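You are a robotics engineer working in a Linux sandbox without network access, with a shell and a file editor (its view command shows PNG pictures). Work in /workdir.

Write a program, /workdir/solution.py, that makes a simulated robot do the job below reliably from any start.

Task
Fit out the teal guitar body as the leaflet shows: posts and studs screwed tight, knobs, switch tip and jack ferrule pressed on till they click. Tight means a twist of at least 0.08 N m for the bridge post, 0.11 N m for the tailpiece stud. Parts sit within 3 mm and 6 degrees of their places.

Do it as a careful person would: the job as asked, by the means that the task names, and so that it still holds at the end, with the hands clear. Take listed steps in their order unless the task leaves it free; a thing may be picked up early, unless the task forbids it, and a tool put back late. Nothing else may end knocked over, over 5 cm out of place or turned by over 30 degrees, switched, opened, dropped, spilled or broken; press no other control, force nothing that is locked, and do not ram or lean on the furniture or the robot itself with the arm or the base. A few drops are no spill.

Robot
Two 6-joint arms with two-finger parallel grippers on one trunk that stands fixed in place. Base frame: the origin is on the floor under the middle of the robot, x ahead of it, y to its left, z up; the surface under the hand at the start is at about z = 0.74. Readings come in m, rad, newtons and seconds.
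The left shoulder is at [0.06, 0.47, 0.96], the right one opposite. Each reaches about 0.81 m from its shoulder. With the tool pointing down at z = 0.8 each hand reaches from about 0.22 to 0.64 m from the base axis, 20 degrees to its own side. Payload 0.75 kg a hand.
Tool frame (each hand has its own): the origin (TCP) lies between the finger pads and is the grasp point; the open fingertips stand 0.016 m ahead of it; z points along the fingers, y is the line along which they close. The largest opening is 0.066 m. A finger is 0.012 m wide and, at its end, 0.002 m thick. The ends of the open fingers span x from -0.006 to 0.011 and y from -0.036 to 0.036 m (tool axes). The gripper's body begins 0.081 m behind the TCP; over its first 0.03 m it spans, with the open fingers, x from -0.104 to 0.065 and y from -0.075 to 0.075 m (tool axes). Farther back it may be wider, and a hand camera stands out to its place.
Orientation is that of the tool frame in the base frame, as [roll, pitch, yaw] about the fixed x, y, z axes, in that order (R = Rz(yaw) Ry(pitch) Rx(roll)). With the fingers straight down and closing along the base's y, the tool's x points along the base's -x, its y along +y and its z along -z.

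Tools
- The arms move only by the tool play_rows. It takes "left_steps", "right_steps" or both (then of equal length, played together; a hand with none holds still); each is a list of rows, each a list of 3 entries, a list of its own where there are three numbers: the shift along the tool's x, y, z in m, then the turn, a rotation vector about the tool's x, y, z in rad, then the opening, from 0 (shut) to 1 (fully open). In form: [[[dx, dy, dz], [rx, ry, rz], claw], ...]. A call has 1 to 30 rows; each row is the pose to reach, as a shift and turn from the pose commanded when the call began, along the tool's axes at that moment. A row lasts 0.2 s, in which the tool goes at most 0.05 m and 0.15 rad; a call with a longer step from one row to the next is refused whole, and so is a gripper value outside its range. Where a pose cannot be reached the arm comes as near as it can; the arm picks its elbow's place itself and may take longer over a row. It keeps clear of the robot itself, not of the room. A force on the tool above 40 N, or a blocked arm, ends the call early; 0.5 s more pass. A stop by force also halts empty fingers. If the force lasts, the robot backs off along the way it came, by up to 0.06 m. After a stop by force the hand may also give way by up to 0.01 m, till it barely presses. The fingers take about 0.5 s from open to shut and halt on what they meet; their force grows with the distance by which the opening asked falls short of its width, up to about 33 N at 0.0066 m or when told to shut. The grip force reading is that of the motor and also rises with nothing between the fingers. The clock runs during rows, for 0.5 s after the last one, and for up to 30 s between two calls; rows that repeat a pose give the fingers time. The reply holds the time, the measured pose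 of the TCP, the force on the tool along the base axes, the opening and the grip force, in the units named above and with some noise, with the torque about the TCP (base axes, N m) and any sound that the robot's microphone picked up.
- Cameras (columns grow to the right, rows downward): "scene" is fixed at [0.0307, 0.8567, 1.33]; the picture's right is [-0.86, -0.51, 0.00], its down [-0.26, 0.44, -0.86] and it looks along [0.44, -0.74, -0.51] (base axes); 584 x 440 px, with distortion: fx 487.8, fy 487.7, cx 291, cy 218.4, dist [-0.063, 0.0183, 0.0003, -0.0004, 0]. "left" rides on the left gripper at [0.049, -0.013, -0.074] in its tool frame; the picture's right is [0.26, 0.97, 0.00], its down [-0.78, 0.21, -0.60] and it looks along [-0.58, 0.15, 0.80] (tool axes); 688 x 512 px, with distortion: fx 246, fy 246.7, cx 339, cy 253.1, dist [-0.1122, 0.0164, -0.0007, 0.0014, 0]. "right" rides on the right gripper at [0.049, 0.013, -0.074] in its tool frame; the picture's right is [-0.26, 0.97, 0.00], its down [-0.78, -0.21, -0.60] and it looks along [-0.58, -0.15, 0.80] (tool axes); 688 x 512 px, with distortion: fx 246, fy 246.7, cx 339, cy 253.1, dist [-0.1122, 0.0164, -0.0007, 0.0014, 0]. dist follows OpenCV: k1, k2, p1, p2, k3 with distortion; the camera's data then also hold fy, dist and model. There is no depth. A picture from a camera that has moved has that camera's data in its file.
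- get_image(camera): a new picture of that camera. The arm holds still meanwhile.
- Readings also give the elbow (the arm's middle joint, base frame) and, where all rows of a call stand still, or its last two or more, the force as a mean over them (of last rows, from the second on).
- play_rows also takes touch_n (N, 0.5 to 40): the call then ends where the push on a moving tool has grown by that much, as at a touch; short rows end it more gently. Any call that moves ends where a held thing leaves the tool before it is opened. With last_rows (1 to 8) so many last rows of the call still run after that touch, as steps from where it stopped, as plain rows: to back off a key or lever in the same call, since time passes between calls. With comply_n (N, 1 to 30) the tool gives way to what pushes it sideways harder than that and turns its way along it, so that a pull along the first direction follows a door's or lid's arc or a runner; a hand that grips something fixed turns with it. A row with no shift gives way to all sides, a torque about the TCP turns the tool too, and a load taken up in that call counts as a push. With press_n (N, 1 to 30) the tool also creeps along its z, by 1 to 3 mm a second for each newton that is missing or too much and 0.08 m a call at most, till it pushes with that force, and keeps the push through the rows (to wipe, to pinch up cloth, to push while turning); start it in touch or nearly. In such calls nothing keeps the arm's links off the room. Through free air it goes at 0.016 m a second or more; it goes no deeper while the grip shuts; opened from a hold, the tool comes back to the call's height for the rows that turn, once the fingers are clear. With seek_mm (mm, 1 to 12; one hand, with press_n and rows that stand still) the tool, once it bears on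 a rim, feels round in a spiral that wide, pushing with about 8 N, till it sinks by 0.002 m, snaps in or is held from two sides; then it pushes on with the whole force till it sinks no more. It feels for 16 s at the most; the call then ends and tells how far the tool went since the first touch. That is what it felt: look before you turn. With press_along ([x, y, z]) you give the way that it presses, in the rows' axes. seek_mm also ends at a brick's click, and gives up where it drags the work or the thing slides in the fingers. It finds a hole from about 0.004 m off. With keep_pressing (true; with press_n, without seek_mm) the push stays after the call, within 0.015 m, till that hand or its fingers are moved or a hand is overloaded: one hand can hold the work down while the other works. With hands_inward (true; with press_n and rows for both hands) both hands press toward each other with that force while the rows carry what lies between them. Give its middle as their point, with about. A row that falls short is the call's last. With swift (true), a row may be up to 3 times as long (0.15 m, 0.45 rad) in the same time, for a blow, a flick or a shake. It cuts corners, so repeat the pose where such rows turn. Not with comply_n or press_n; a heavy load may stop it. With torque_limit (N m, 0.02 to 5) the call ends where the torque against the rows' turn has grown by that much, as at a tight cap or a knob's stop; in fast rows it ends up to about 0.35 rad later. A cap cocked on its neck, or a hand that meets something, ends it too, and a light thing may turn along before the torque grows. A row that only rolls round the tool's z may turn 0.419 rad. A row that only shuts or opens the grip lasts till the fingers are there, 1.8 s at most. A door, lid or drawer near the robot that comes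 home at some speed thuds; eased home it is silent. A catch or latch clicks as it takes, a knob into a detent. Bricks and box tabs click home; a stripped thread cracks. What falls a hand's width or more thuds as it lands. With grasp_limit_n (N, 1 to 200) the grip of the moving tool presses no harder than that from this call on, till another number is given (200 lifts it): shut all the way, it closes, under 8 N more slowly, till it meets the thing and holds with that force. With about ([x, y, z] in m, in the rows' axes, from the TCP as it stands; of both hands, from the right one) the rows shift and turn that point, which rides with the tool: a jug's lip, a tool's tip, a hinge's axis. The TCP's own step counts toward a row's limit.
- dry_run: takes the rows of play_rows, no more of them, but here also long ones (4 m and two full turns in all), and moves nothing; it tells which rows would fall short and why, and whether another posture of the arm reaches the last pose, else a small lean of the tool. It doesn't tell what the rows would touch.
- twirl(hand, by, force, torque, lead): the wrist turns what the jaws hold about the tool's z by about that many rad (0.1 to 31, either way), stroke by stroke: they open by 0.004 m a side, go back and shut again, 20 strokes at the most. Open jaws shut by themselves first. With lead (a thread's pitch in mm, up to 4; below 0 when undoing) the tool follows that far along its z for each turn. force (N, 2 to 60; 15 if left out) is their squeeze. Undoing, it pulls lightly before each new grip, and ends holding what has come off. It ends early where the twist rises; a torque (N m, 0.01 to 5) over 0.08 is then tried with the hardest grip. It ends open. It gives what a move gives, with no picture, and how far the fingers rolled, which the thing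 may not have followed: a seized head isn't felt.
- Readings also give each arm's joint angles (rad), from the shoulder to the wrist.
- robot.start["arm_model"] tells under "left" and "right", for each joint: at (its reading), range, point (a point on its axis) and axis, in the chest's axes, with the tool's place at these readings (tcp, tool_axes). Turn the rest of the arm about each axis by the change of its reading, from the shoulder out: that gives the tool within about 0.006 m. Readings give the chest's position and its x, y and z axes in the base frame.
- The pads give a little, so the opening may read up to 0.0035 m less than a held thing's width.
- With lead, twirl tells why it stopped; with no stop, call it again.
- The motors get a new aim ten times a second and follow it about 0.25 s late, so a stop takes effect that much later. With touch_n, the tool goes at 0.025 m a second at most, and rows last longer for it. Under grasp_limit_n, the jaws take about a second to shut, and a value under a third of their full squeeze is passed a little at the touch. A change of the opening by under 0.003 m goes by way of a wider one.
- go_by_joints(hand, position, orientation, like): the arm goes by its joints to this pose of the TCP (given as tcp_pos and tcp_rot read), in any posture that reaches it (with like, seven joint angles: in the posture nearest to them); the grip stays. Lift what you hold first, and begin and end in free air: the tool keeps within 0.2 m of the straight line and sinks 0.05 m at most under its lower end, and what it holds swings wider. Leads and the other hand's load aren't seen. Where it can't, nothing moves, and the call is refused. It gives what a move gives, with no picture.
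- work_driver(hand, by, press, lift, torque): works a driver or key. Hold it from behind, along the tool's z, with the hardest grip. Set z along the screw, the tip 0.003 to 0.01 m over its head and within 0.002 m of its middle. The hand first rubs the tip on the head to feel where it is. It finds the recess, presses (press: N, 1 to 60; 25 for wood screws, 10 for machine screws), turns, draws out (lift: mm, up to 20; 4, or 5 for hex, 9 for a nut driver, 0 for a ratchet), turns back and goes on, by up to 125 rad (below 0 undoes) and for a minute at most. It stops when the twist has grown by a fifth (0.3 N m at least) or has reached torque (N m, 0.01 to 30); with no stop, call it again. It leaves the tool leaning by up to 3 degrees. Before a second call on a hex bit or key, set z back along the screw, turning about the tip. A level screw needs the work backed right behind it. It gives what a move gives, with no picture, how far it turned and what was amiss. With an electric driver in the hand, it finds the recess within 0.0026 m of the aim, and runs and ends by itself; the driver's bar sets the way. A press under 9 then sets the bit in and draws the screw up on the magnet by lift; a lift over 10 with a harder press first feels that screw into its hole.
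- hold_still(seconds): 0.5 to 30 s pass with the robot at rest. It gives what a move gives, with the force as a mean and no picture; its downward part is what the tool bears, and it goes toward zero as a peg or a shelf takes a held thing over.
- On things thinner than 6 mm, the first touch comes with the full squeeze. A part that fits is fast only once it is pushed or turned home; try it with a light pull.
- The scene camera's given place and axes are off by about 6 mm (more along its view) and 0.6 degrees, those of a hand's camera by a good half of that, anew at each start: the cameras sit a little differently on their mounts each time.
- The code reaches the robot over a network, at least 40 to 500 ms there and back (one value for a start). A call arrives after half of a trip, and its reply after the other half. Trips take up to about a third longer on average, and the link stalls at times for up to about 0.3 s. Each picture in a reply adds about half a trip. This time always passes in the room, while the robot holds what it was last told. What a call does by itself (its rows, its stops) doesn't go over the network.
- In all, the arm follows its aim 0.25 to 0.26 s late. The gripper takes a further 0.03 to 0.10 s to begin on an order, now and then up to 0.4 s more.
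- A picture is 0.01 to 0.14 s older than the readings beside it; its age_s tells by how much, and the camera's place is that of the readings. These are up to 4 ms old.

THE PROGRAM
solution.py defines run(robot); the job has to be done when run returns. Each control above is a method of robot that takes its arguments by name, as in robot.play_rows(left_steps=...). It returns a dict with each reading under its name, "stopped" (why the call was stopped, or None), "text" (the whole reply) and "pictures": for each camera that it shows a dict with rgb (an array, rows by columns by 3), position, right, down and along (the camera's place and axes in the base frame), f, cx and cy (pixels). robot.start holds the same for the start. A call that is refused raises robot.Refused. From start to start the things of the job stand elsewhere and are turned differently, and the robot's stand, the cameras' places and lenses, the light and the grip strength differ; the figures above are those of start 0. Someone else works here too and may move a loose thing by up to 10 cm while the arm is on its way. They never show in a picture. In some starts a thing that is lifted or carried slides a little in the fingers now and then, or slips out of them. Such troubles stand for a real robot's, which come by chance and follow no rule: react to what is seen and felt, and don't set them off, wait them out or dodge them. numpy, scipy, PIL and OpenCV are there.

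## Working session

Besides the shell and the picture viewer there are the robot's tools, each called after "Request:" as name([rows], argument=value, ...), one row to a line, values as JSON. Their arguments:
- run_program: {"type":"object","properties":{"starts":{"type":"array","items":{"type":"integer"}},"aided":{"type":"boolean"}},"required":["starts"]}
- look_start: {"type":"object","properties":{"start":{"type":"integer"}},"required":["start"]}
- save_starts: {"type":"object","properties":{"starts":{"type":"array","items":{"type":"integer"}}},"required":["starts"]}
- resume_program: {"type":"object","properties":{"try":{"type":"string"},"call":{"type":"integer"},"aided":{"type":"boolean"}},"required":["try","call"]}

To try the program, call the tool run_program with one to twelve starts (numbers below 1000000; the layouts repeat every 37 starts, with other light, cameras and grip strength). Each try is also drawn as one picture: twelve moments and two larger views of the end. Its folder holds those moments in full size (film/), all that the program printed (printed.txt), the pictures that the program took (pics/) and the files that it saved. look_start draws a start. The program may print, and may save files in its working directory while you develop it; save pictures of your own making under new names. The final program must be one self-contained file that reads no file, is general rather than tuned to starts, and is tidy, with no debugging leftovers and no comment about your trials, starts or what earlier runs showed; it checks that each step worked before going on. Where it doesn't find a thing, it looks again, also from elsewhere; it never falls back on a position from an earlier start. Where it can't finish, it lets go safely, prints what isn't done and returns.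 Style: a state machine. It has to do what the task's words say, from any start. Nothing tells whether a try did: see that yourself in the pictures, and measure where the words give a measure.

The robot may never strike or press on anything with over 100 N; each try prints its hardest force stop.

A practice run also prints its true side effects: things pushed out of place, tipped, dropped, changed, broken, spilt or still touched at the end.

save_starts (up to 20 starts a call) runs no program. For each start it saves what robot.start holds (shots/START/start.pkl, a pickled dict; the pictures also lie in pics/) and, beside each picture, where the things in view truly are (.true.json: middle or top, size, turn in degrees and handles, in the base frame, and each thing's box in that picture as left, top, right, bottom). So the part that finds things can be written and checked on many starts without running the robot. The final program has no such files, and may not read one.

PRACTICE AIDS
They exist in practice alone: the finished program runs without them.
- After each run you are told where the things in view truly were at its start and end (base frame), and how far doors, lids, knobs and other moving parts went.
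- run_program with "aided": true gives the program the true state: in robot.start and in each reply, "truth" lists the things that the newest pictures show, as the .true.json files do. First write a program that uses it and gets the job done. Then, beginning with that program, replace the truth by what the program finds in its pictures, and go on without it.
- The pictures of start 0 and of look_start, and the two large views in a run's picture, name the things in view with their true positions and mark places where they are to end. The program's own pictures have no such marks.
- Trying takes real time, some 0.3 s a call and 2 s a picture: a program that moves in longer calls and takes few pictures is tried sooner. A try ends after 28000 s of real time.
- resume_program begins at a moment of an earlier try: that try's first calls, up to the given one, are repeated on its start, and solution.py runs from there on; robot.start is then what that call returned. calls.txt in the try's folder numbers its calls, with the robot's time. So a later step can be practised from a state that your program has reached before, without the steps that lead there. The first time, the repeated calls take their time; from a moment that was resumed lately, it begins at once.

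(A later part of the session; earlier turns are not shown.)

```bash
cd /workdir/dev; cat -n src/f_bench.py; cat build.py devlog.py y24.py
```

```text
     1	# ---------------------------------------------------------------- what is known of the bench
     2	
     3	@dataclass(eq=False)
     4	class Part:
     5	    kind: Kind
     6	    pose: np.ndarray
     7	    step: Step = None       # set once the part is in its seat
     8	    fast: bool = False      # whether it is home there
     9	    sure: bool = False      # whether its loose pose was made out from several sides
    10	
    11	    @property
    12	    def middle(self):
    13	        return apply(self.pose, self.kind.middle)
    14	
    15	    @property
    16	    def top(self):
    17	        return np.concatenate(self.solids())[:, 2].max()
    18	
    19	    def solids(self):
    20	        return list(self.kind.shape.solids(self.pose))
    21	
    22	
    23	def tidied(kind, pose):
    24	    """An almost upright pose made level; a lying round part turned so that its y is level."""
    25	    if tilt_of(pose) < 0.1:
    26	        return frame(apply(pose, kind.middle) - kind.middle, rot_z(yaw_of(pose)))
    27	    if kind.period:
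    28	        return pose
    29	    return frame(pose[:3, 3], rot_z(np.arctan2(pose[1, 2], pose[0, 2])) @ rot_y(tilt_of(pose)))
    30	
    31	
    32	class Bench:
    33	    """The body, the parts and the fixtures, as the cameras have found them."""
    34	
    35	    # The kinds that are laid out on each side. Those of a group look alike.
    36	    SIDES = {"left": ([GUARD], [WASHER], [VOLUME_KNOB, TONE_KNOB, FERRULE], [TIP]),
    37	             "right": ([RACK], [RING], [BRIDGE, TAILPIECE], [BLACK_PICKUP, SILVER_PICKUP], [POST, STUD])}
    38	    WRONG_COLOUR = 0.15
    39	
    40	    def __init__(self, robot):
    41	        self.readings = dict(robot.start)
    42	        self.calibration = Calibration(frame((0.47, 0.08, FACE), rot_z(-np.pi / 2)))
    43	        self.arms = [Arm(robot, self.readings, self.calibration, name) for name in self.SIDES]
    44	        self.parts, self.decoys = [], []
    45	        self.fixtures = []      # convex clouds of points
    46	
    47	    @property
    48	    def body(self):
    49	        return self.calibration.body()
    50	
    51	    def missing(self, kind):
    52	        return max(1, sum(step.kind is kind for step in LEAFLET)) - sum(part.kind is kind for part in self.parts)
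    53	
    54	    def floors(self, points):
    55	        """The height of the table or of the body's face under some points."""
    56	        return np.where(depth_in_body(apply(inverse(self.body), points)) > 0, FACE, TABLE)
    57	
    58	    def reach(self, point):
    59	        """The nearer arm, and a pose that points at a point as steeply as that arm can."""
    60	        arm = min(self.arms, key=lambda each: norm(point - each.linkage.shoulder))
    61	        beyond = norm((point - arm.linkage.shoulder)[:2]) - 0.574
    62	        return arm, arm.over(point, lean=0.85 * max(0, beyond) / (arm.linkage.HAND + FINGERTIP))
    63	
    64	    def solids(self, but=None):
    65	        return [solid for part in self.parts if part is not but for solid in part.solids()]
    66	
    67	    def relief(self, but=None):
    68	        relief = Relief()
    69	        relief.fill(apply(self.body, BODY.rim * MM), FACE)
    70	        for pocket in POCKETS:
    71	            relief.fill(apply(self.body, np.c_[pocket, np.zeros(4)] * MM), FACE - POCKET_DEPTH * MM)
    72	        for solid in [*BODY.solids(self.body), *self.fixtures, *self.solids(but)]:
    73	            relief.add(solid)
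    74	        return relief
    75	
    76	    def add_leaflet(self, shots):
    77	        stand = find_leaflet(shots, self.body)
    78	        self.fixtures.append(apply(stand, np.array(list(product((0, 150), (-214, 214), [3]))) * MM))
    79	        for up in range(0, 300, 15):
    80	            strip = [on_leaflet(*corner) - (5 * MM, 0, 0) for corner in product((-217, 217), (up, up + 15))]
    81	            self.fixtures.append(apply(stand, np.array(strip)))
    82	
    83	    def learn(self, arm, fit):
    84	        """Improves the calibration by a fit of the body. All that was placed by means of the old one moves along."""
    85	        old, new = copy(self.calibration), self.calibration
    86	        new.learn(arm, arm.read(), inverse(arm.pose) @ fit.pose, fit.information)
    87	
    88	        def drift(point):
    89	            if self.floors(point[None])[0] == FACE:
    90	                return new.body() @ inverse(old.body())
    91	            seer = self.arms[int(point[1] < 0)]
    92	            tool = seer.over(np.array([min(point[0], 0.56), point[1], 0.9]))
    93	            change = new.true_pose(seer, tool) @ inverse(old.true_pose(seer, tool))
    94	            return twisted(np.eye(4), np.r_[(apply(change, point) - point)[:2], 0, 0, 0, yaw_of(change)], point)
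    95	
    96	        for part in self.parts + self.decoys:
    97	            part.pose = drift(part.middle) @ part.pose
    98	        self.fixtures = [apply(drift(solid.mean(0)), solid) for solid in self.fixtures]
    99	
   100	    def find_body(self, arm):
   101	        """Finds the body with an arm whose errors are not known yet."""
   102	        fit = search_body(arm.look(), self.body, arm.pose[:3, 3])
   103	        if fit.support > 0.7:
   104	            self.learn(arm, fit)
   105	        return fit.support > 0.7
   106	
   107	    def look(self, arm, reaches=(4, 2.5, 1.5, 1.5)):
   108	        """Takes a shot, and improves the calibration by what it shows of the body, which may have been nudged."""
   109	        shot, pivot = arm.look(), arm.pose[:3, 3]
   110	        clear = shot.without([solid for solid in self.solids() if solid[:, 2].max() > FACE])
   111	        prior = np.linalg.inv(25 * self.calibration.doubt(arm, arm.read()))
   112	        fit = fit_shape([clear], BODY, self.body, prior, reaches, pivot)
   113	        if fit.support < 0.65 and fit.length > 200:
   114	            moved = search_shape([clear], BODY, self.body, looseness((5, 5, 0.3), (0.1, 0.1, 1.5)), 0.75, 20)
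   115	            if moved.support < 0.5:
   116	                moved = search_body(clear, self.body, pivot)
   117	            if moved.support > max(0.7, fit.support + 0.2) and moved.length > 200:
   118	                self.calibration.loosen_body(5 * MM + apart(moved.pose, self.body))
   119	                fit = fit_shape([clear], BODY, moved.pose, prior, reaches, pivot)
   120	        if fit.support > 0.65 and fit.length > 200:
   121	            self.learn(arm, fit)
   122	            shot.camera = arm.pose @ arm.mount
   123	        return shot
   124	
   125	    def doubt(self, shots, kind, pose, relief):
   126	        """What speaks against a part at a pose: a wrong colour, and something else in its room."""
   127	        buried, misfit = relief.buries(apply(pose, kind.filling) + 2 * MM * UP), colour_misfit(shots, kind, pose)
   128	        return 2 * misfit + 50 * max(0, misfit - self.WRONG_COLOUR) + 2 * buried + 8 * buried ** 2
   129	
   130	    def unexplained(self, shots, fixtures):
   131	        """The shots without what is known already."""
   132	        known = [*apply(self.body, np.array(BODY.walls)), *BODY.solids(self.body), *self.solids(), *fixtures]
   133	        return [shot.without(known, 1) for shot in shots]
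   134	
   135	    def gather(self, shots, patch, kinds):
   136	        """Adds the parts of some kinds that clearly stand where such parts are laid out."""
   137	        relief, sightings = self.relief(), []
   138	        rough, fine = looseness((3, 3, 1), (0.3, 0.3, 3)), looseness((1, 1, 0.3), (0.1, 0.1, 0.5))
   139	        for kind in kinds:
   140	            rest = self.unexplained(shots, self.fixtures if kind.shelf == TABLE else [])
   141	            for guess in spot_upright(rest, patch, kind, kind.shelf) + spot_upright(shots, patch, kind, kind.shelf):
   142	                pose = fit_shape(shots, kind.shape, guess, rough, (3, 2, 1.5)).pose
   143	                fits = [fit_shape([shot], kind.shape, pose, fine, (3, 2, 1.5)) for shot in shots]
   144	                support = sum(fit.support * fit.length for fit in fits) / max(80, sum(fit.length for fit in fits))
   145	                merit = support / kind.support - self.doubt(shots, kind, pose, relief)
   146	                if merit > 0.68:
   147	                    sightings.append((merit, Part(kind, tidied(kind, pose))))
   148	        for _, part in sorted(sightings, key=lambda sighting: -sighting[0]):
   149	            if self.missing(part.kind) and all(apart(part.pose, other.pose) > 15 * MM for other in self.parts):
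   150	                self.parts.append(part)
   151	
   152	    def ruled_out(self, kind, pose):
   153	        """Whether the fingers have shut on nothing at this very pose, or twice round about."""
   154	        near = [(distance, decoy.pose[:3, 2] @ pose[:3, 2]) for decoy in self.decoys if decoy.kind is kind
   155	                for distance in [norm(decoy.middle - apply(pose, kind.middle))] if distance < kind.radius]
   156	        return len(near) > 1 or any(distance < 4 * MM and alike > 0.9 for distance, alike in near)
   157	
   158	    def weigh(self, shots, kind, guesses, evidence):
   159	        """The credible fits of a part that may lie anyhow, best first. None may live on the edges of known things."""
   160	        relief, shape, rest, fits = self.relief(), kind.shape.evened(), self.unexplained(shots, self.fixtures), []
   161	        for guess in guesses:
   162	            fit = fit_shape(shots, shape, guess, looseness((4, 4, 6), 10), (8, 5, 3, 2, 1.5), apply(guess, kind.middle))
   163	            middle = apply(fit.pose, kind.middle)[None]
   164	            perched = relief.buries(middle + UP * (self.floors(middle) + MM - middle[0, 2]))
   165	            doubt = self.doubt(shots, kind, fit.pose, relief) + 0.2 * tilt_of(fit.pose) + 1.2 * perched
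   166	            if fit.support > 0.39 + 0.07 * doubt and fit.evidence > evidence + 2 * doubt:
   167	                own = fit_shape(rest, shape, fit.pose, looseness(0.01, 0.01), (1.5,))
   168	                borrowed = own.length > 0.2 * fit.length and own.support < 0.6 * fit.support
   169	                if not borrowed and not self.ruled_out(kind, fit.pose):
   170	                    fits.append((fit.evidence / (2 + doubt), fit))
   171	        return [fit for _, fit in sorted(fits, key=lambda pair: -pair[0])]
   172	
   173	    def suspects(self, shots, patch, kind):
   174	        """Fits of a part that may lie anywhere, even on other things."""
   175	        guesses, relief = [], self.relief()
   176	        for some in (self.unexplained(shots, self.fixtures), shots):
   177	            guesses += spot_fallen(some, kind, relief)[:70]
   178	            guesses += [pose for floor in {TABLE, FACE, kind.shelf} for pose in spot_upright(some, patch, kind, floor)]
   179	        return self.weigh(shots, kind, guesses, 2.8)
   180	
   181	    def confirm(self, shot, part):
   182	        """Corrects a loose part's pose by a close shot; tells whether it is there."""
   183	        kind, lying = part.kind, tilt_of(part.pose) > 0.1
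   184	        prior = looseness((3, 3, 1), 1.5 if lying else (0.3, 0.3, 2))
   185	        shape = kind.shape.evened() if lying else kind.shape
   186	        fit = search_shape([shot], shape, part.pose, prior, 0.85 * kind.support, 20, part.middle)
   187	        there = (fit.support > 0.5 * kind.support if part.sure else
   188	                 fit.support > 0.75 * kind.support and colour_misfit([shot], kind, fit.pose) < self.WRONG_COLOUR)
   189	        if there:
   190	            part.pose = tidied(kind, fit.pose)
   191	        return there
   192	
   193	    def examine(self, shots, part):
   194	        """The fit of a part where it should sit, unless there is a clearly better one round about."""
   195	        kind, others = part.kind, [solid for solid in self.solids(but=part) if solid[:, 2].max() > part.top + 3 * MM]
   196	        shape = kind.shape.above((FACE - part.pose[2, 3]) / MM - 0.5)
   197	        shots = [shot.without(others, 1) for shot in shots]
   198	        seated = search_shape(shots, shape, part.pose, looseness((0.6, 0.6, 1), 0.7), kind.support, 4, part.middle)
   199	        best = search_shape(shots, shape, part.pose, looseness((2.5, 2.5, 4), 6), kind.support, 25, part.middle)
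   200	        return best if best.support > seated.support + 0.1 else seated
   201	
   202	    def gauge(self, shots, step):
   203	        """How many mm over its home a screw stands. Its bushing holds it upright, so only the height is left free."""
   204	        kind, seat, fits = step.kind, self.body @ step.seat(), []
   205	        for height in range(-2, 9, 2):
   206	            shape, pose = kind.shape.above(step.entry - step.home - height - 0.5), shifted(seat, height * MM * UP)
   207	            fits.append(fit_shape(shots, shape, pose, looseness((0.02, 0.02, 2), 0.02), (3, 2, 1.5, 1.5)))
   208	        return (max(fits, key=lambda fit: fit.support).pose - seat)[2, 3] / MM
   209	
   210	
import sys,glob,pickle,base64
# usage: build.py [extra.py ...] [run:call]   |  build.py final
src=''.join(open(f).read() for f in sorted(glob.glob('/workdir/dev/src/*.py')))
if sys.argv[1:]!=['final']:
    src+=open('/workdir/dev/devlog.py').read()
    for a in sys.argv[1:]:
        if ':' in a:
            r,c=a.split(':'); S=pickle.load(open(f'/workdir/runs/{r}/snaps.pkl','rb')); print('resume at',S[int(c)][0])
            src+='RESUME = %r\n'%base64.b64encode(pickle.dumps((int(c),*S[int(c)])))
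        else: src+=open(a).read()
open('/workdir/solution.py','w').write(src); compile(src,'solution.py','exec')


# ---- development hooks
import pickle, time, traceback, builtins, io, base64, zlib
np.set_printoptions(linewidth=200, suppress=True, precision=1)
_out = open('out.txt', 'w')
def print(*a, **k): builtins.print(*a, **k, file=_out, flush=True)
U = np.array([1e3] * 3 + [57.3] * 3)
KINDS = {k.name: k for gs in Bench.SIDES.values() for ks in gs for k in ks}
RESUME = None
class Log:
    def __init__(s, robot): s.r = robot; s.L = []; s.Refused = robot.Refused; s.start = robot.start; s.last = robot.start; s.tag = ''; s.npic = 0; s.n0 = 0; s.snaps = {}
    @property
    def n(s): return s.n0 + len(s.L)
    def __getattr__(s, n):
        def f(**k):
            t = time.time(); r = getattr(s.r, n)(**k)
            rr = dict(r, pictures={a: {c: d for c, d in b.items() if c != 'rgb'} for a, b in r.get('pictures', {}).items()})
            s.L.append(dict(name=n, n=s.n + 1, args=k, reply=rr, wall=time.time() - t, tag=s.tag, before={a: b for a, b in s.last.items() if a not in ('pictures', 'text', 'arm_model', 'truth')}, notes=[]))
            if 'left_tcp_pos' in r: s.last = r
            else: s.npic += 1
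            extra = [l for l in r['text'].split('\n') if not l.startswith(('left_', 'right_', 'chest', 'time', 'left joints allow', 'right joints allow', 'stops so far')) and l.strip() and n != 'get_image' and 'truth' not in l]
            if extra: print('   !#%d %s:' % (s.n, n), ' / '.join(extra)[:500].replace('; the commanded pose is now the measured one', ';M'))
            return r
        return f
    def note(s, **k):
        if s.L: s.L[-1]['notes'].append(k)
    def save(s): pickle.dump(s.L, open('log.pkl', 'wb')); pickle.dump(s.snaps, open('snaps.pkl', 'wb'))
class Pk(pickle.Pickler):
    def persistent_id(s, o):
        if isinstance(o, Kind): return ('k', o.name)
        if isinstance(o, Step): return ('s', ALL.index(o))
        if isinstance(o, Log): return ('r', 0)
        if isinstance(o, Route): return ('n', 0)
        if isinstance(o, type) and globals().get(o.__name__) is o and o.__module__ == Job.__module__: return ('c', o.__name__)
class Up(pickle.Unpickler):
    def persistent_load(s, p): return {'k': lambda v: KINDS[v], 's': lambda v: ALL[v], 'r': lambda v: LOG, 'n': lambda v: None, 'c': lambda v: globals()[v]}[p[0]](p[1])
ALL = list(LEAFLET)
def snap(job):
    job.bench.readings.pop('pictures', None); job.bench.readings.pop('truth', None); b = io.BytesIO(); Pk(b).dump(job); return zlib.compress(b.getvalue())
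def wrap(cls, name, after):
    f = getattr(cls, name)
    def g(self, *a, **k):
        r = f(self, *a, **k); after(self, r, *a, **k); return r
    setattr(cls, name, g)
def wrap_state(st):
    f = getattr(Job, st.name.lower())
    def g(self):
        global JOB
        JOB = self
        LOG.snaps.setdefault(LOG.n, (st.name, snap(self))); LOG.tag = st.name
        if st.name != 'NEXT_STEP': print(' %s #%d t%.0f' % (st.name, LOG.n, LOG.last['time']))
        r = f(self)
        if st.name == 'NEXT_STEP' and r.name in ('PLAN', 'REACH_SCREW'): print('STEP', ALL.index(self.step), self.step.kind.name, '#%d t%.0f' % (LOG.n, LOG.last['time'])); LOG.save()
        if st.name == 'SURVEY': print('  body', self.bench.calibration.state[:4] * U[:4])
        return r
    setattr(Job, st.name.lower(), g)
def lean(T): return np.degrees(np.arccos(np.clip(-T[2, 2], -1, 1)))
def hooks():
    global search_shape
    for st in State:
        if st.name != 'END': wrap_state(st)
    wrap(Bench, 'look', lambda s, r, arm, **k: LOG.note(camera=r.camera, T=arm.pose, gap=arm.gap, body=s.body, parts=[(p.kind.name, p.pose, bool(p.step)) for p in s.parts]))
    _learn = Calibration.learn
    def learn(s, arm, read, seen, info):
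        d = (s.body() @ inverse(seen) - s.true_pose(arm, read))[:3, 3] / MM; _learn(s, arm, read, seen, info); print('   cal#%d' % LOG.n, d)
    Calibration.learn = learn
    _ss = search_shape
    def search_shape(shots, shape, pose, *a, **k):
        f = _ss(shots, shape, pose, *a, **k); nm = [n for n, kk in KINDS.items() if kk.shape.corners is shape.corners]
        print('   fit#%d %.2f' % (LOG.n, f.support), twist_between(pose, f.pose) * U); LOG.note(kind=nm[0] if nm else None, pose=f.pose, guess=pose, support=f.support); return f
    wrap(Bench, 'gather', lambda s, r, shots, patch, kinds: [print('   missing', kind.name) for kind in kinds if s.missing(kind)])
    def weighed(s, r, shots, kind, guesses, ev):
        D = []
        for f in r:
            if all(norm(apply(f.pose, kind.middle) - apply(g.pose, kind.middle)) > .01 or f.pose[:3, 2] @ g.pose[:3, 2] < .9 for g in D): D.append(f)
        print('   weigh#%d' % LOG.n, ' '.join('e%.0f/%.2f(%d,%d,%d)t%d' % (f.evidence, f.support, *(apply(f.pose, kind.middle) / MM), np.degrees(tilt_of(f.pose))) for f in D[:3]), truth(JOB, r and apply(r[0].pose, kind.middle)[:2].tolist()))
        if r: LOG.note(kind=kind.name, pose=r[0].pose, support=r[0].support)
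    wrap(Bench, 'weigh', weighed)
    wrap(Route, 'first_grasp', lambda s, r, fu: print('   plan', r[0].name, 'cost %.1f gcost %.1f lean %.0f seats %d' % (r[2], r[1].cost, lean(r[1].tool), r[1].seats), apply(r[1].tool, PAD_END) / MM, 'places', len(s.stages), 'width %.0f' % (r[1].width / MM)))
    def dest(s, r, arm, hold, seats):
        P = r[0].pose @ r[1]; print('   dest', int(r[0] is s.seat), P[:3, 3] / MM, 'tilt %.0f lean %.0f cost %.1f stretch %.3f' % (np.degrees(tilt_of(P)), lean(P @ inverse(hold)), s.ease(arm, r[0], r[1][None], inverse(hold), arm.gap + SPARE)[0], arm.linkage.stretch(P @ inverse(hold))))
    wrap(Route, 'destination', dest)
    def show(tag): return lambda s, r, *a, **k: print('    %s%s' % (tag, np.array(a, float)), (s.error() * U)[[0, 1, 2, 5]], 'F', s.arm.reading('contact_force').round().astype(int))
    wrap(Load, 'sink', show('sink')); wrap(Load, 'stir', show('stir'))
    wrap(Load, 'settle', lambda s, r, *a: print('    settled#%d' % LOG.n, r))
    _insp = Load.inspect
    def inspect(s):
        h = s.hold; r = _insp(s); print('   inspect', r, twist_between(h, s.hold) * U); return r
    Load.inspect = inspect
    wrap(Arm, 'roll', lambda s, r, a, *aa, **k: print('    roll#%d %.2f' % (LOG.n, a), not r, (JOB.load.error() * U)[:3], 'tip', -s.miss(JOB.load.goal(JOB.load.level), FINGERTIP * UP)[:3] / MM, 'lvl %.1f gap %.1f lag %.1f T %.2f' % (JOB.load.level, s.gap / MM, rot_vector((inverse(s.read()) @ s.command)[:3, :3])[2] * 1e3, s.reading('wrist_torque')[2]), 'Fz %d' % s.reading('contact_force')[2], truth(JOB)))
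    wrap(Arm, 'grip', lambda s, r, o, **k: o < MM and print('    gap %.1f' % (s.gap / MM), s.reading('grip_force')))
    wrap(Arm, 'travel', lambda s, r, goal, *a: print('    travel#%d' % LOG.n, s.miss(goal)[:3] / MM, 'gap %.1f' % (s.gap / MM)))
def run(robot):
    global LOG
    LOG = Log(robot); t = time.time(); hooks(); job = None
    try:
        if RESUME:
            LOG.n0, st, blob = pickle.loads(base64.b64decode(RESUME)); job = Up(io.BytesIO(zlib.decompress(blob))).load()
            job.bench.readings.update({k: v for k, v in robot.start.items() if k != 'pictures'}); resumed(job)
            if st not in ('NEXT_STEP', 'PLAN', 'SEARCH', 'SCRUTINISE', 'WITHDRAW'): job.route = Route(job.bench, job.part, job.step)
            job.run(State[st])
        else: job = Job(LOG); job.run()
    except Exception: print(traceback.format_exc()[-1500:]); builtins.print(traceback.format_exc()[-400:])
    finally:
        LOG.save(); m = 'calls %d pics %d sim %.0f wall %.0f cpu %.0f mem %d left %s' % (LOG.n, LOG.npic, LOG.last['time'], time.time() - t, time.process_time(), __import__('resource').getrusage(0).ru_maxrss // 1024, [ALL.index(s) for s in job.steps_left()] if job else '?'); print(m); builtins.print(m)
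def resumed(job): pass
TN = {'amber knob': 'volume knob', 'black knob': 'tone knob', 'bridge': 'guitar bridge', 'silver pickup': 'neck pickup', 'black pickup': 'bridge pickup', 'pickguard': 'white pickguard'}
def truth(job, c=None):
    c = c or (job.bench.body @ job.step.seat())[:2, 3]; n = job.step.kind.name
    T = [t for l in LOG.L[:-4:-1] for t in l['reply'].get('truth') or [] if t['name'] == TN.get(n, n) and norm(np.array(t['centre'][:2]) - c) < .025]
    return 'yaw %d tilt %d foot %d' % (T[0]['yaw'], T[0]['tilt'], T[0]['foot_top_z'][0] * 1e3 + .5) if T else ''
_sv = Job.survey
def survey(self):
    r = _sv(self)
    T = [t for l in LOG.L for t in l['reply'].get('truth') or [] if t['name'] == 'neck pickup'][0]['centre']
    keep = [11] if min(norm(np.array(T[:2]) - p) for p in ((.489, -.503), (.33, -.268))) < .02 else []
    _left = Job.steps_left
    Job.steps_left = lambda s: [x for x in _left(s) if ALL.index(x) in keep]
    return r
Job.survey = survey
Job.AREAS = np.array([(0.32, 0.26)])
```

```bash
cd /workdir/dev; cat -n src/d_parts.py
```

```text
     1	# ---------------------------------------------------------------- the parts
     2	
     3	@dataclass
     4	class Grip:
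     5	    """Where the fingertips go on a part (mm), its width there, and the heading of the tool's x."""
     6	    point: tuple
     7	    width: float
     8	    heading: float = 0.0
     9	    cost: float = 0.0
    10	    seats: bool = True          # whether the part can be seated when held so
    11	
    12	
    13	@dataclass(eq=False)
    14	class Kind:
    15	    name: str
    16	    shape: Shape
    17	    face: float                 # the height in mm of the level edges by which it is spotted
    18	    period: float               # the turn after which it looks the same; 0 for a round part
    19	    grips: list
    20	    support: float              # the share of its edges that a clear sighting confirms
    21	    light: tuple = (0, 9)       # the range of its brightness against its surroundings
    22	    yellow: tuple = (-9, 9)     # the range of its yellowness
    23	    shelf: float = TABLE        # the height on which it is laid out
    24	    squeeze: float = 200        # the hardest grip in N; a thin part would spring from a full one
    25	    waists: tuple = ()          # the heights and widths in mm by which a stepped part can be gripped when it lies
    26	
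    27	    @cached_property
    28	    def height(self):
    29	        return self.shape.corners[:, 2].max()
    30	
    31	    @cached_property
    32	    def radius(self):
    33	        return norm(self.shape.corners[:, :2], axis=1).max()
    34	
    35	    @cached_property
    36	    def middle(self):
    37	        return UP * self.height / 2
    38	
    39	    @cached_property
    40	    def filling(self):
    41	        """Points all through the solid."""
    42	        corners = self.shape.corners
    43	        points = np.random.default_rng(0).uniform(corners.min(0), corners.max(0), (1500, 3))
    44	        return points[self.shape.holds(points, -0.4)][:250]
    45	
    46	    @cached_property
    47	    def cloud(self):
    48	        """Points on the edges and within, close enough that no pin fits between them."""
    49	        points = np.r_[self.shape.corners, self.shape.table[:, :3], self.filling]
    50	        return points[np.unique(points // (4 * MM), axis=0, return_index=True)[1]]
    51	
    52	    @cached_property
    53	    def turns(self):
    54	        """The turns that leave it as it was."""
    55	        return np.array([spun(angle) for angle in np.arange(0, 2 * np.pi - 1e-6, self.period or np.pi / 12)])
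    56	
    57	    def attitudes(self):
    58	        """Turns that bring each of its distinct sides to the top."""
    59	        for tilt in np.radians(np.arange(0, 181, 15)):
    60	            count = 2 * round(np.sin(tilt) * self.period / np.radians(30))
    61	            for turn in np.linspace(0, self.period, max(1, count), endpoint=False):
    62	                yield rot_y(tilt) @ rot_z(turn)
    63	
    64	
    65	def pickup_shape(dot_weight):
    66	    shape = Shape().box((37.6, 69.6), (0, 24), weights=(0.4, 0.4, 0)).loop(rectangle((36.4, 67.8)), 24.8)
    67	    for x in (-9, 9):
    68	        for y in np.arange(-2.5, 3) * 10.3:
    69	            shape.circle(2.35, 25, (x, y), dot_weight)
    70	    return shape
    71	
    72	
    73	def ring_shape():
    74	    shape, outside, window = Shape(), rectangle((46.7, 89.7)), rectangle((39.2, 71.2))
    75	    for side in (1, -1):
    76	        shape.box((3.75, 89.7), (0, 8), (side * 21.475, 0), (0, 0, 0))
    77	        shape.box((46.7, 9.25), (0, 8), (0, side * 40.225), (0, 0, 0))
    78	    for corner in outside:
    79	        shape.line((*corner, 0), (*corner, 8), 0.4)
    80	    return shape.loop(outside, 8).loop(outside, 0, 0.4).loop(window, 8).loop(window, 0, 0.4)
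    81	
    82	
    83	def bridge_shape():
    84	    shape = Shape().box((12.9, 91.2), (0, 9.9), weights=(0.3, 0.3, 1))
    85	    for k in np.arange(-2.5, 3):
    86	        shape.box((5.7, 8.9), (9.9, 11), (1.4 * k, 10.25 * k), (0.4, 0, 0.2))
    87	        shape.box((1.5, 6), (11, 13), (1.4 * k, 10.25 * k), (0, 0, 0))
    88	    return shape.circle(3.2, 9.9, (0, 37), 2).circle(3.2, 9.9, (0, -37), 2)
    89	
    90	
    91	def tailpiece_shape():
    92	    shape = Shape().box((16.8, 101.7), (0, 4.1), weights=(1, 1, 0.7))
    93	    shape.box((17.5, 58), (4.1, 9.3), weights=(0.2, 0.3, 0.5)).box((13, 54), (9.3, 11.5), weights=(0, 0, 0))
    94	    return shape.circle(4.9, 4.1, (0, 41)).circle(4.9, 4.1, (0, -41))
    95	
    96	
    97	def guard_shape():
    98	    outline = [(-72.1, 23.7), (-75.6, 3.6), (-76.9, -6.3), (-76, -12.6), (-72.9, -18.2), (-66.3, -21.5), (-57.1, -21.8),
    99	               (-47.1, -19.7), (-37.2, -17.3), (-25.7, -16), (-14.2, -15.5), (-2.8, -16.1), (8.6, -17.4), (20.1, -19.7),
   100	               (31.5, -22), (42.9, -23.5), (54.3, -24.1), (64.3, -22.9), (70.3, -20.1), (74.9, -15.6), (77.3, -9.1),
   101	               (77.3, -2.1), (74.6, 7.7), (68.3, 23.7)]
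   102	    shape = Shape(spacing=2).box((154, 47.5), (0, 2.9), weights=(0, 0, 0)).loop(outline, 3, change=BRIGHTER)
   103	    return shape.circle(2.6, 3, (-55, 2.5), 2).circle(2.6, 3, (55, -2.5), 2)
   104	
   105	
   106	def knob_shape():
   107	    shape = Shape().cone((12.3, 11.45), (0, 14.2), weights=(0.7, 1, 0.8)).circle(3.2, 0, weight=2)
   108	    return shape.cone(7.6, (14.2, 15.3), weights=(0, 0, 1))
   109	
   110	
   111	def post_shape():
   112	    shape = Shape().cone(3.8, (0, 11.5), weights=(0.2, 0.5, 0)).cone(9.6, (11.5, 18.6), weights=(0.2, 0.3, 1))
   113	    return shape.cone(2.2, (18.6, 29.1), weights=(0, 0.7, 0.7))
   114	
   115	
   116	def stud_shape():
   117	    shape = Shape().cone(3.9, (0, 16.6), weights=(0.5, 1, 0))
   118	    return shape.cone(8.4, (16.6, 30.7), weights=(1, 1, 0)).circle(8.2, 30.8)
   119	
   120	
   121	def ferrule_shape():
   122	    shape = Shape().cone(6, (0, 11.3), weights=(0.2, 0.3, 0))
   123	    return shape.cone(9.6, (11.3, 20), weights=(0.2, 0.3, 1)).circle(2.9, 20, change=DARKER)
   124	
   125	
   126	class TipShape(Shape):
   127	    """A cone under a dome."""
   128	
   129	    RADIUS, CENTRE = 5.4, 13 * UP
   130	
   131	    def __init__(self):
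   132	        super().__init__()
   133	        self.cone((4.3, self.RADIUS), (0, 13), weights=(1, 1, 0)).cone((self.RADIUS, 2), (13, 18), weights=(0, 0, 0))
   134	
   135	    def outlines(self, eye):
   136	        sight = (eye / MM - self.CENTRE) / norm(eye / MM - self.CENTRE)
   137	        normals = around(1, 24)[:, :2] @ np.linalg.svd(sight[None])[2][1:]
   138	        normals = self.RADIUS * normals[normals[:, 2] > -0.2]
   139	        return super().outlines(eye) + [self.rows(self.CENTRE + normals, np.cross(sight, normals) * np.pi / 12, 1)]
   140	
   141	
   142	def washer_shape():
   143	    return Shape().cone(16.7, (0, 1.6), weights=(0.2, 0, 1)).circle(6.4, 1.6)
   144	
   145	
   146	def rack_shape():
   147	    shape = Shape(spacing=3).box((34, 170), (0, 20), weights=(0.3, 0, 0.4))
   148	    for y in (-66, -22, 22, 66):
   149	        shape.circle(4.2, 20, (0, y), 2, DARKER)
   150	    return shape
   151	
   152	
   153	def tray_shape():
   154	    """The tray with its holders, in the frame of the pickguard that lies on it."""
   155	    shape = Shape().box((172, 142), (-17, -11), (0, -40)).box((11, 64), (-11, 0), (-36, -2))
   156	    shape.box((11, 64), (-11, 0), (36, -2)).cone(12, (-11, 3), (53, -80))
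   157	    return shape.cone(4, (-11, 5), (0, -80)).cone(9, (-11, -1), (-58, -80))
   158	
   159	
   160	def bar_grips(width, z, offset):
   161	    return [Grip((0, y, z), width, np.pi / 2, abs(y) / 20) for y in (0, -offset, offset)]
   162	
   163	
   164	SILVERY, GOLDEN = (-9, 0.17), (0.33, 9)
   165	POST = Kind("bridge post", post_shape(), 18.6, 0, [Grip((0, 0, 12.5), 19)], 0.75, yellow=SILVERY,
   166	            waists=((15, 19), (4, 7.6)))
   167	STUD = Kind("tailpiece stud", stud_shape(), 31, 0, [Grip((0, 0, 20), 17)], 0.75, yellow=GOLDEN,
   168	            waists=((23.5, 17), (7, 7.8)))
   169	FERRULE = Kind("jack ferrule", ferrule_shape(), 20, 0, [Grip((0, 0, 16), 20)], 0.75, yellow=SILVERY,
   170	               waists=((15.5, 20), (4, 12)))
   171	TIP = Kind("switch tip", TipShape(), 13, 0, [Grip((0, 0, 6), 10)], 0.72, (0.75, 9), (-9, 0.35))
   172	VOLUME_KNOB = Kind("amber knob", knob_shape(), 14.75, 0, [Grip((0, 0, 4), 24)], 0.75, yellow=GOLDEN)
   173	TONE_KNOB = Kind("black knob", knob_shape(), 14.75, 0, [Grip((0, 0, 4), 24)], 0.75, (0, 0.8), (-9, 0.25))
   174	WASHER = Kind("switch washer", washer_shape(), 1.6, 0, [Grip((0, 0, -1.3), 33)], 0.8, (0.95, 9),
   175	              shelf=TABLE + 16 * MM, squeeze=7.5)
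   176	GUARD = Kind("pickguard", guard_shape(), 3, 2 * np.pi, [Grip((-12, 4, -0.6), 39, turn) for turn in (0, np.pi)], 0.8,
   177	             shelf=TABLE + 17 * MM)
   178	BLACK_PICKUP = Kind("black pickup", pickup_shape(0.6), 25, np.pi, bar_grips(38, 17.5, 22), 0.65, (0, 0.6))
   179	SILVER_PICKUP = Kind("silver pickup", pickup_shape(0.1), 25, np.pi, bar_grips(38, 17.5, 22), 0.6, (0.7, 9), SILVERY)
   180	RING = Kind("pickup ring", ring_shape(), 8, np.pi,
   181	            bar_grips(47, 2, 30) + [Grip((0, y, 2), 9, 0, 2, False) for y in (-40.3, 40.3)], 0.8, (0.85, 9))
   182	BRIDGE = Kind("bridge", bridge_shape(), 9.9, np.pi, bar_grips(14, 2.5, 24), 0.75, yellow=(-9, 0.3))
   183	TAILPIECE = Kind("tailpiece", tailpiece_shape(), 4.1, np.pi, bar_grips(18, 2.5, 20), 0.7, yellow=GOLDEN)
   184	RACK = Kind("rack", rack_shape(), 20, np.pi, [], 0.7)
   185	TRAY = tray_shape()
   186	
   187	
   188	class Fixing(Enum):
   189	    LAID = auto()       # it only lies in its place
   190	    GUIDED = auto()     # it slides into or over something
   191	    PRESSED = auto()
   192	    SCREWED = auto()
   193	
   194	
   195	@dataclass
   196	class Thread:
   197	    """The height (mm) of a screw's base where the thread begins, the twist (N m) that is tight, and how to turn it."""
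   198	    start: float
   199	    torque: float
   200	    grip: Grip
   201	    pitch: float = 1.25
   202	
   203	
   204	@dataclass(eq=False)
   205	class Step:
   206	    """A part's place on the body, and the heights (mm) of its base where it meets its seat and when it is home."""
   207	    kind: Kind
   208	    at: tuple
   209	    entry: float
   210	    home: float
   211	    fixing: Fixing
   212	    thread: Thread = None
   213	
   214	    @property
   215	    def leeway(self):
   216	        """How many mm over its home a part may seem to stand that is in its seat but not fast yet."""
   217	        return 2.7 + (self.thread.start - self.home if self.thread else 5 * (self.fixing is Fixing.PRESSED))
   218	
   219	    def seat(self, height=None):
   220	        return frame(np.array([*self.at, self.home if height is None else height]) * MM)
   221	
   222	    def standing(self, pose):
   223	        """How many mm over its home the part stands at a pose in the body's frame; infinite if it is off its seat."""
   224	        kind = self.kind
   225	        x, y, z = (apply(pose, kind.middle) - apply(self.seat(), kind.middle)) / MM
   226	        turn = abs(wrapped(yaw_of(pose), kind.period)) if kind.period else 0
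   227	        return z if np.hypot(x, y) < 2.6 and tilt_of(pose) < 0.1 and turn < 0.06 and z > -4 else np.inf
   228	
   229	
   230	LEAFLET = [
   231	    *(Step(POST, at, 0, -11.2, Fixing.SCREWED, Thread(-6, 0.08, Grip((0, 0, 14.2), 20))) for at in POST_HOLES),
   232	    Step(TAILPIECE, np.mean(STUD_HOLES, 0), 0, 0, Fixing.LAID),
   233	    *(Step(STUD, at, 4.6, -11.8, Fixing.SCREWED, Thread(-4, 0.11, Grip((0, 0, 26.5), 17))) for at in STUD_HOLES),
   234	    Step(BRIDGE, np.mean(POST_HOLES, 0), 17.6, 6.7, Fixing.GUIDED),
   235	    Step(BLACK_PICKUP, CAVITIES[0], 0, -15, Fixing.GUIDED),
   236	    Step(SILVER_PICKUP, CAVITIES[1], 0, -15, Fixing.GUIDED),
   237	    *(Step(RING, at, 9.5, 0, Fixing.GUIDED) for at in CAVITIES),
   238	    Step(GUARD, np.mean(GUARD_PINS, 0), 5.9, 0, Fixing.GUIDED),
   239	    Step(FERRULE, JACK_HOLE, 0, -11.5, Fixing.PRESSED),
   240	    Step(WASHER, SWITCH, 3.9, 0, Fixing.GUIDED),
   241	    Step(TIP, SWITCH, 14.5, 5.7, Fixing.PRESSED),
   242	    *(Step(TONE_KNOB, at, 11.5, 2.3, Fixing.PRESSED) for at in TONE_POTS),
   243	    *(Step(VOLUME_KNOB, at, 11.5, 2.3, Fixing.PRESSED) for at in VOLUME_POTS),
   244	]
   245	
   246	
   247	# ---------------------------------------------------------------- spotting parts
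   248	
   249	class Patch:
   250	    """A level rectangle of the room as a raster whose cells are a whole number of mm wide."""
   251	
   252	    def __init__(self, low, high, coarseness=1):
   253	        self.low, self.coarseness, self.cell = np.array(low, float), coarseness, coarseness * MM
   254	        self.size = tuple(cv2.getOptimalDFTSize(round(n)) for n in (np.array(high) - low) / self.cell)
   255	
   256	    def spectrum(self, shots, height):
   257	        """The transform of the edges on which the shots agree at a height, as complex numbers of doubled direction."""
   258	        fine = np.moveaxis(np.indices(np.multiply(self.size, self.coarseness)), 0, -1) - (self.coarseness - 1) / 2
   259	        points = np.dstack([self.low + fine * MM, np.full(fine.shape[:2], height)]).astype(np.float32)
   260	        total, weights = 0, 3.0
   261	        for shot in shots:
   262	            pixels, sight = shot.project(points), shot.camera[:3, 3] - points
   263	            seen = cv2.erode(shot.shows(pixels).astype(np.uint8), np.ones((3, 3)))
   264	            weight = seen * (sight[..., 2] / (sight ** 2).sum(2)) ** 4
   265	            image = cv2.GaussianBlur(sample(shot.image, pixels), (0, 0), 0.7)
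   266	            edges = ((cv2.Sobel(image, -1, 0, 1) / 8 + 1j * cv2.Sobel(image, -1, 1, 0) / 8) ** 2).sum(2)
   267	            total = total + weight * edges / (abs(edges) + cv2.GaussianBlur(abs(edges), (0, 0), 2) + 4.0 ** 2)
   268	            weights = weights + weight
   269	        edges = (total / weights).reshape(self.size[0], self.coarseness, self.size[1], -1).mean((1, 3))
   270	        return fft2((edges - 0.8 * gaussian_filter(edges, 4)).astype(np.complex64))
   271	
   272	    def matches(self, spectra, points, tangents, weights, span):
   273	        """For each turn of some edges, as seen from above, the map of how well they match."""
   274	        for yaw in np.arange(0, span + 1e-6, 2.5 * self.cell / norm(points[:, :2], axis=1).max()):
   275	            cells = (points @ rot_z(yaw).T / self.cell).round().astype(int)
   276	            normals = (tangents[:, 1] - 1j * tangents[:, 0]) * np.exp(1j * yaw)
   277	            template = np.zeros(self.size, np.complex64)
   278	            np.add.at(template, (cells[:, 0], cells[:, 1]), weights * normals ** 2 / (abs(normals) + 1e-9))
   279	            template /= np.maximum(abs(template), self.cell)
   280	            yield yaw, ifft2(spectra * fft2(template / abs(template).sum() ** 0.6).conj()).real
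   281	
   282	    def peaks(self, scores, count):
   283	        """The cells and places of the highest peaks of a map."""
   284	        cells = np.argwhere((scores == cv2.dilate(scores, np.ones((13, 13)))) & (scores > 0.1))
   285	        cells = sorted(map(tuple, cells), key=lambda cell: -scores[cell])[:count]
   286	        return [(cell, self.low + np.array(cell) * self.cell) for cell in cells]
   287	
   288	
   289	def spot_upright(shots, patch, kind, floor):
   290	    """The likeliest poses of parts of a kind that stand upright on a floor."""
   291	    table = kind.shape.edges(UP)
   292	    weights = table[:, 9] * (abs(table[:, 2] / MM - kind.face) < 0.6)
   293	    spectrum = patch.spectrum(shots, floor + kind.face * MM)
   294	    best, yaws = np.zeros(patch.size, np.float32), np.zeros(patch.size)
   295	    for yaw, scores in patch.matches(spectrum, table[:, :3], table[:, 3:6], weights, kind.period):
   296	        yaws[scores > best], best = yaw, np.maximum(best, scores)
   297	    return [frame((*place, floor), rot_z(yaws[cell])) for cell, place in patch.peaks(best, 4 if kind.period else 8)]
   298	
   299	
   300	def spot_fallen(shots, kind, relief):
   301	    """Likely poses of a part that may lie anyhow, best first. Its looks from all sides are matched to each shot."""
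   302	    coarseness = int(1 + kind.radius / 0.035)
   303	    views = [(shot, Patch(shot.camera[:2, 3] - (0.09, 0.12), shot.camera[:2, 3] + (0.15, 0.12), coarseness), level)
   304	             for shot in shots for level in np.linspace(TABLE, FACE, 3) + kind.height / 2]
   305	    spectra, guesses = np.array([patch.spectrum([shot], level) for shot, patch, level in views]), []
   306	    for attitude in kind.attitudes():
   307	        table = kind.shape.evened().edges(kind.middle + attitude[2])
   308	        points, tangents = (table[:, :3] - kind.middle) @ attitude.T, table[:, 3:6] @ attitude.T
   309	        best, yaws = np.zeros(spectra.shape, np.float32), np.zeros(spectra.shape, np.float32)
   310	        for yaw, scores in views[0][1].matches(spectra, points, tangents, table[:, 9], 2 * np.pi):
   311	            yaws[scores > best], best = yaw, np.maximum(best, scores)
   312	        for (shot, patch, level), scores, turns in zip(views, best, yaws):
   313	            for cell, place in patch.peaks(scores, 2):
   314	                sight = (shot.camera[:3, 3] - (*place, level)) / norm(shot.camera[:3, 3] - (*place, level))
   315	                axes = rot(np.cross(UP, sight)) @ rot_z(turns[cell]) @ attitude
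   316	                pose = frame((*place, level), axes) @ frame(-kind.middle)
   317	                shifts = np.arange(-16, 17, 2)[:, None] * MM * sight
   318	                lowest = np.argmax(relief.buries(apply(pose, kind.filling) + shifts[:, None]) < 0.05)
   319	                if lowest:
   320	                    guesses.append((scores[cell], shifted(pose, shifts[lowest])))
   321	    return [pose for _, pose in sorted(guesses, key=lambda guess: -guess[0])]
   322	
   323	
   324	def colours_at(shots, points):
   325	    """The colours of some points in the shots that show them, and one grey in case that none does."""
   326	    colours = [sample(shot.image, pixels)[shot.shows(pixels)] for shot in shots for pixels in [shot.project(points)]]
   327	    return np.concatenate([*colours, [(128, 0, 0)]]) + (1, 0, 0)
   328	
   329	
   330	def colour_misfit(shots, kind, pose):
   331	    """How far the colour at a pose lies outside the ranges of a kind, even with the places left out that glare."""
   332	    outer = kind.filling[norm(kind.filling[:, :2], axis=1) > (0 if kind.period else 0.7 * kind.radius)]
   333	    colours = colours_at(shots, apply(pose, outer))
   334	    dull = colours[colours[:, 0] <= max(215, np.percentile(colours[:, 0], 15))]
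   335	    beside = np.median(colours_at(shots, pose[:3, 3] + around(kind.radius + 15 * MM))[:, 0])
   336	    light, _, yellow = np.array([np.median(some, axis=0) for some in (colours, dull)]).T
   337	    return min(sum(abs(value - np.clip(value, *limits))
   338	                   for value, limits in ((light / beside, kind.light), (yellow / light, kind.yellow))))
   339	
   340	
```

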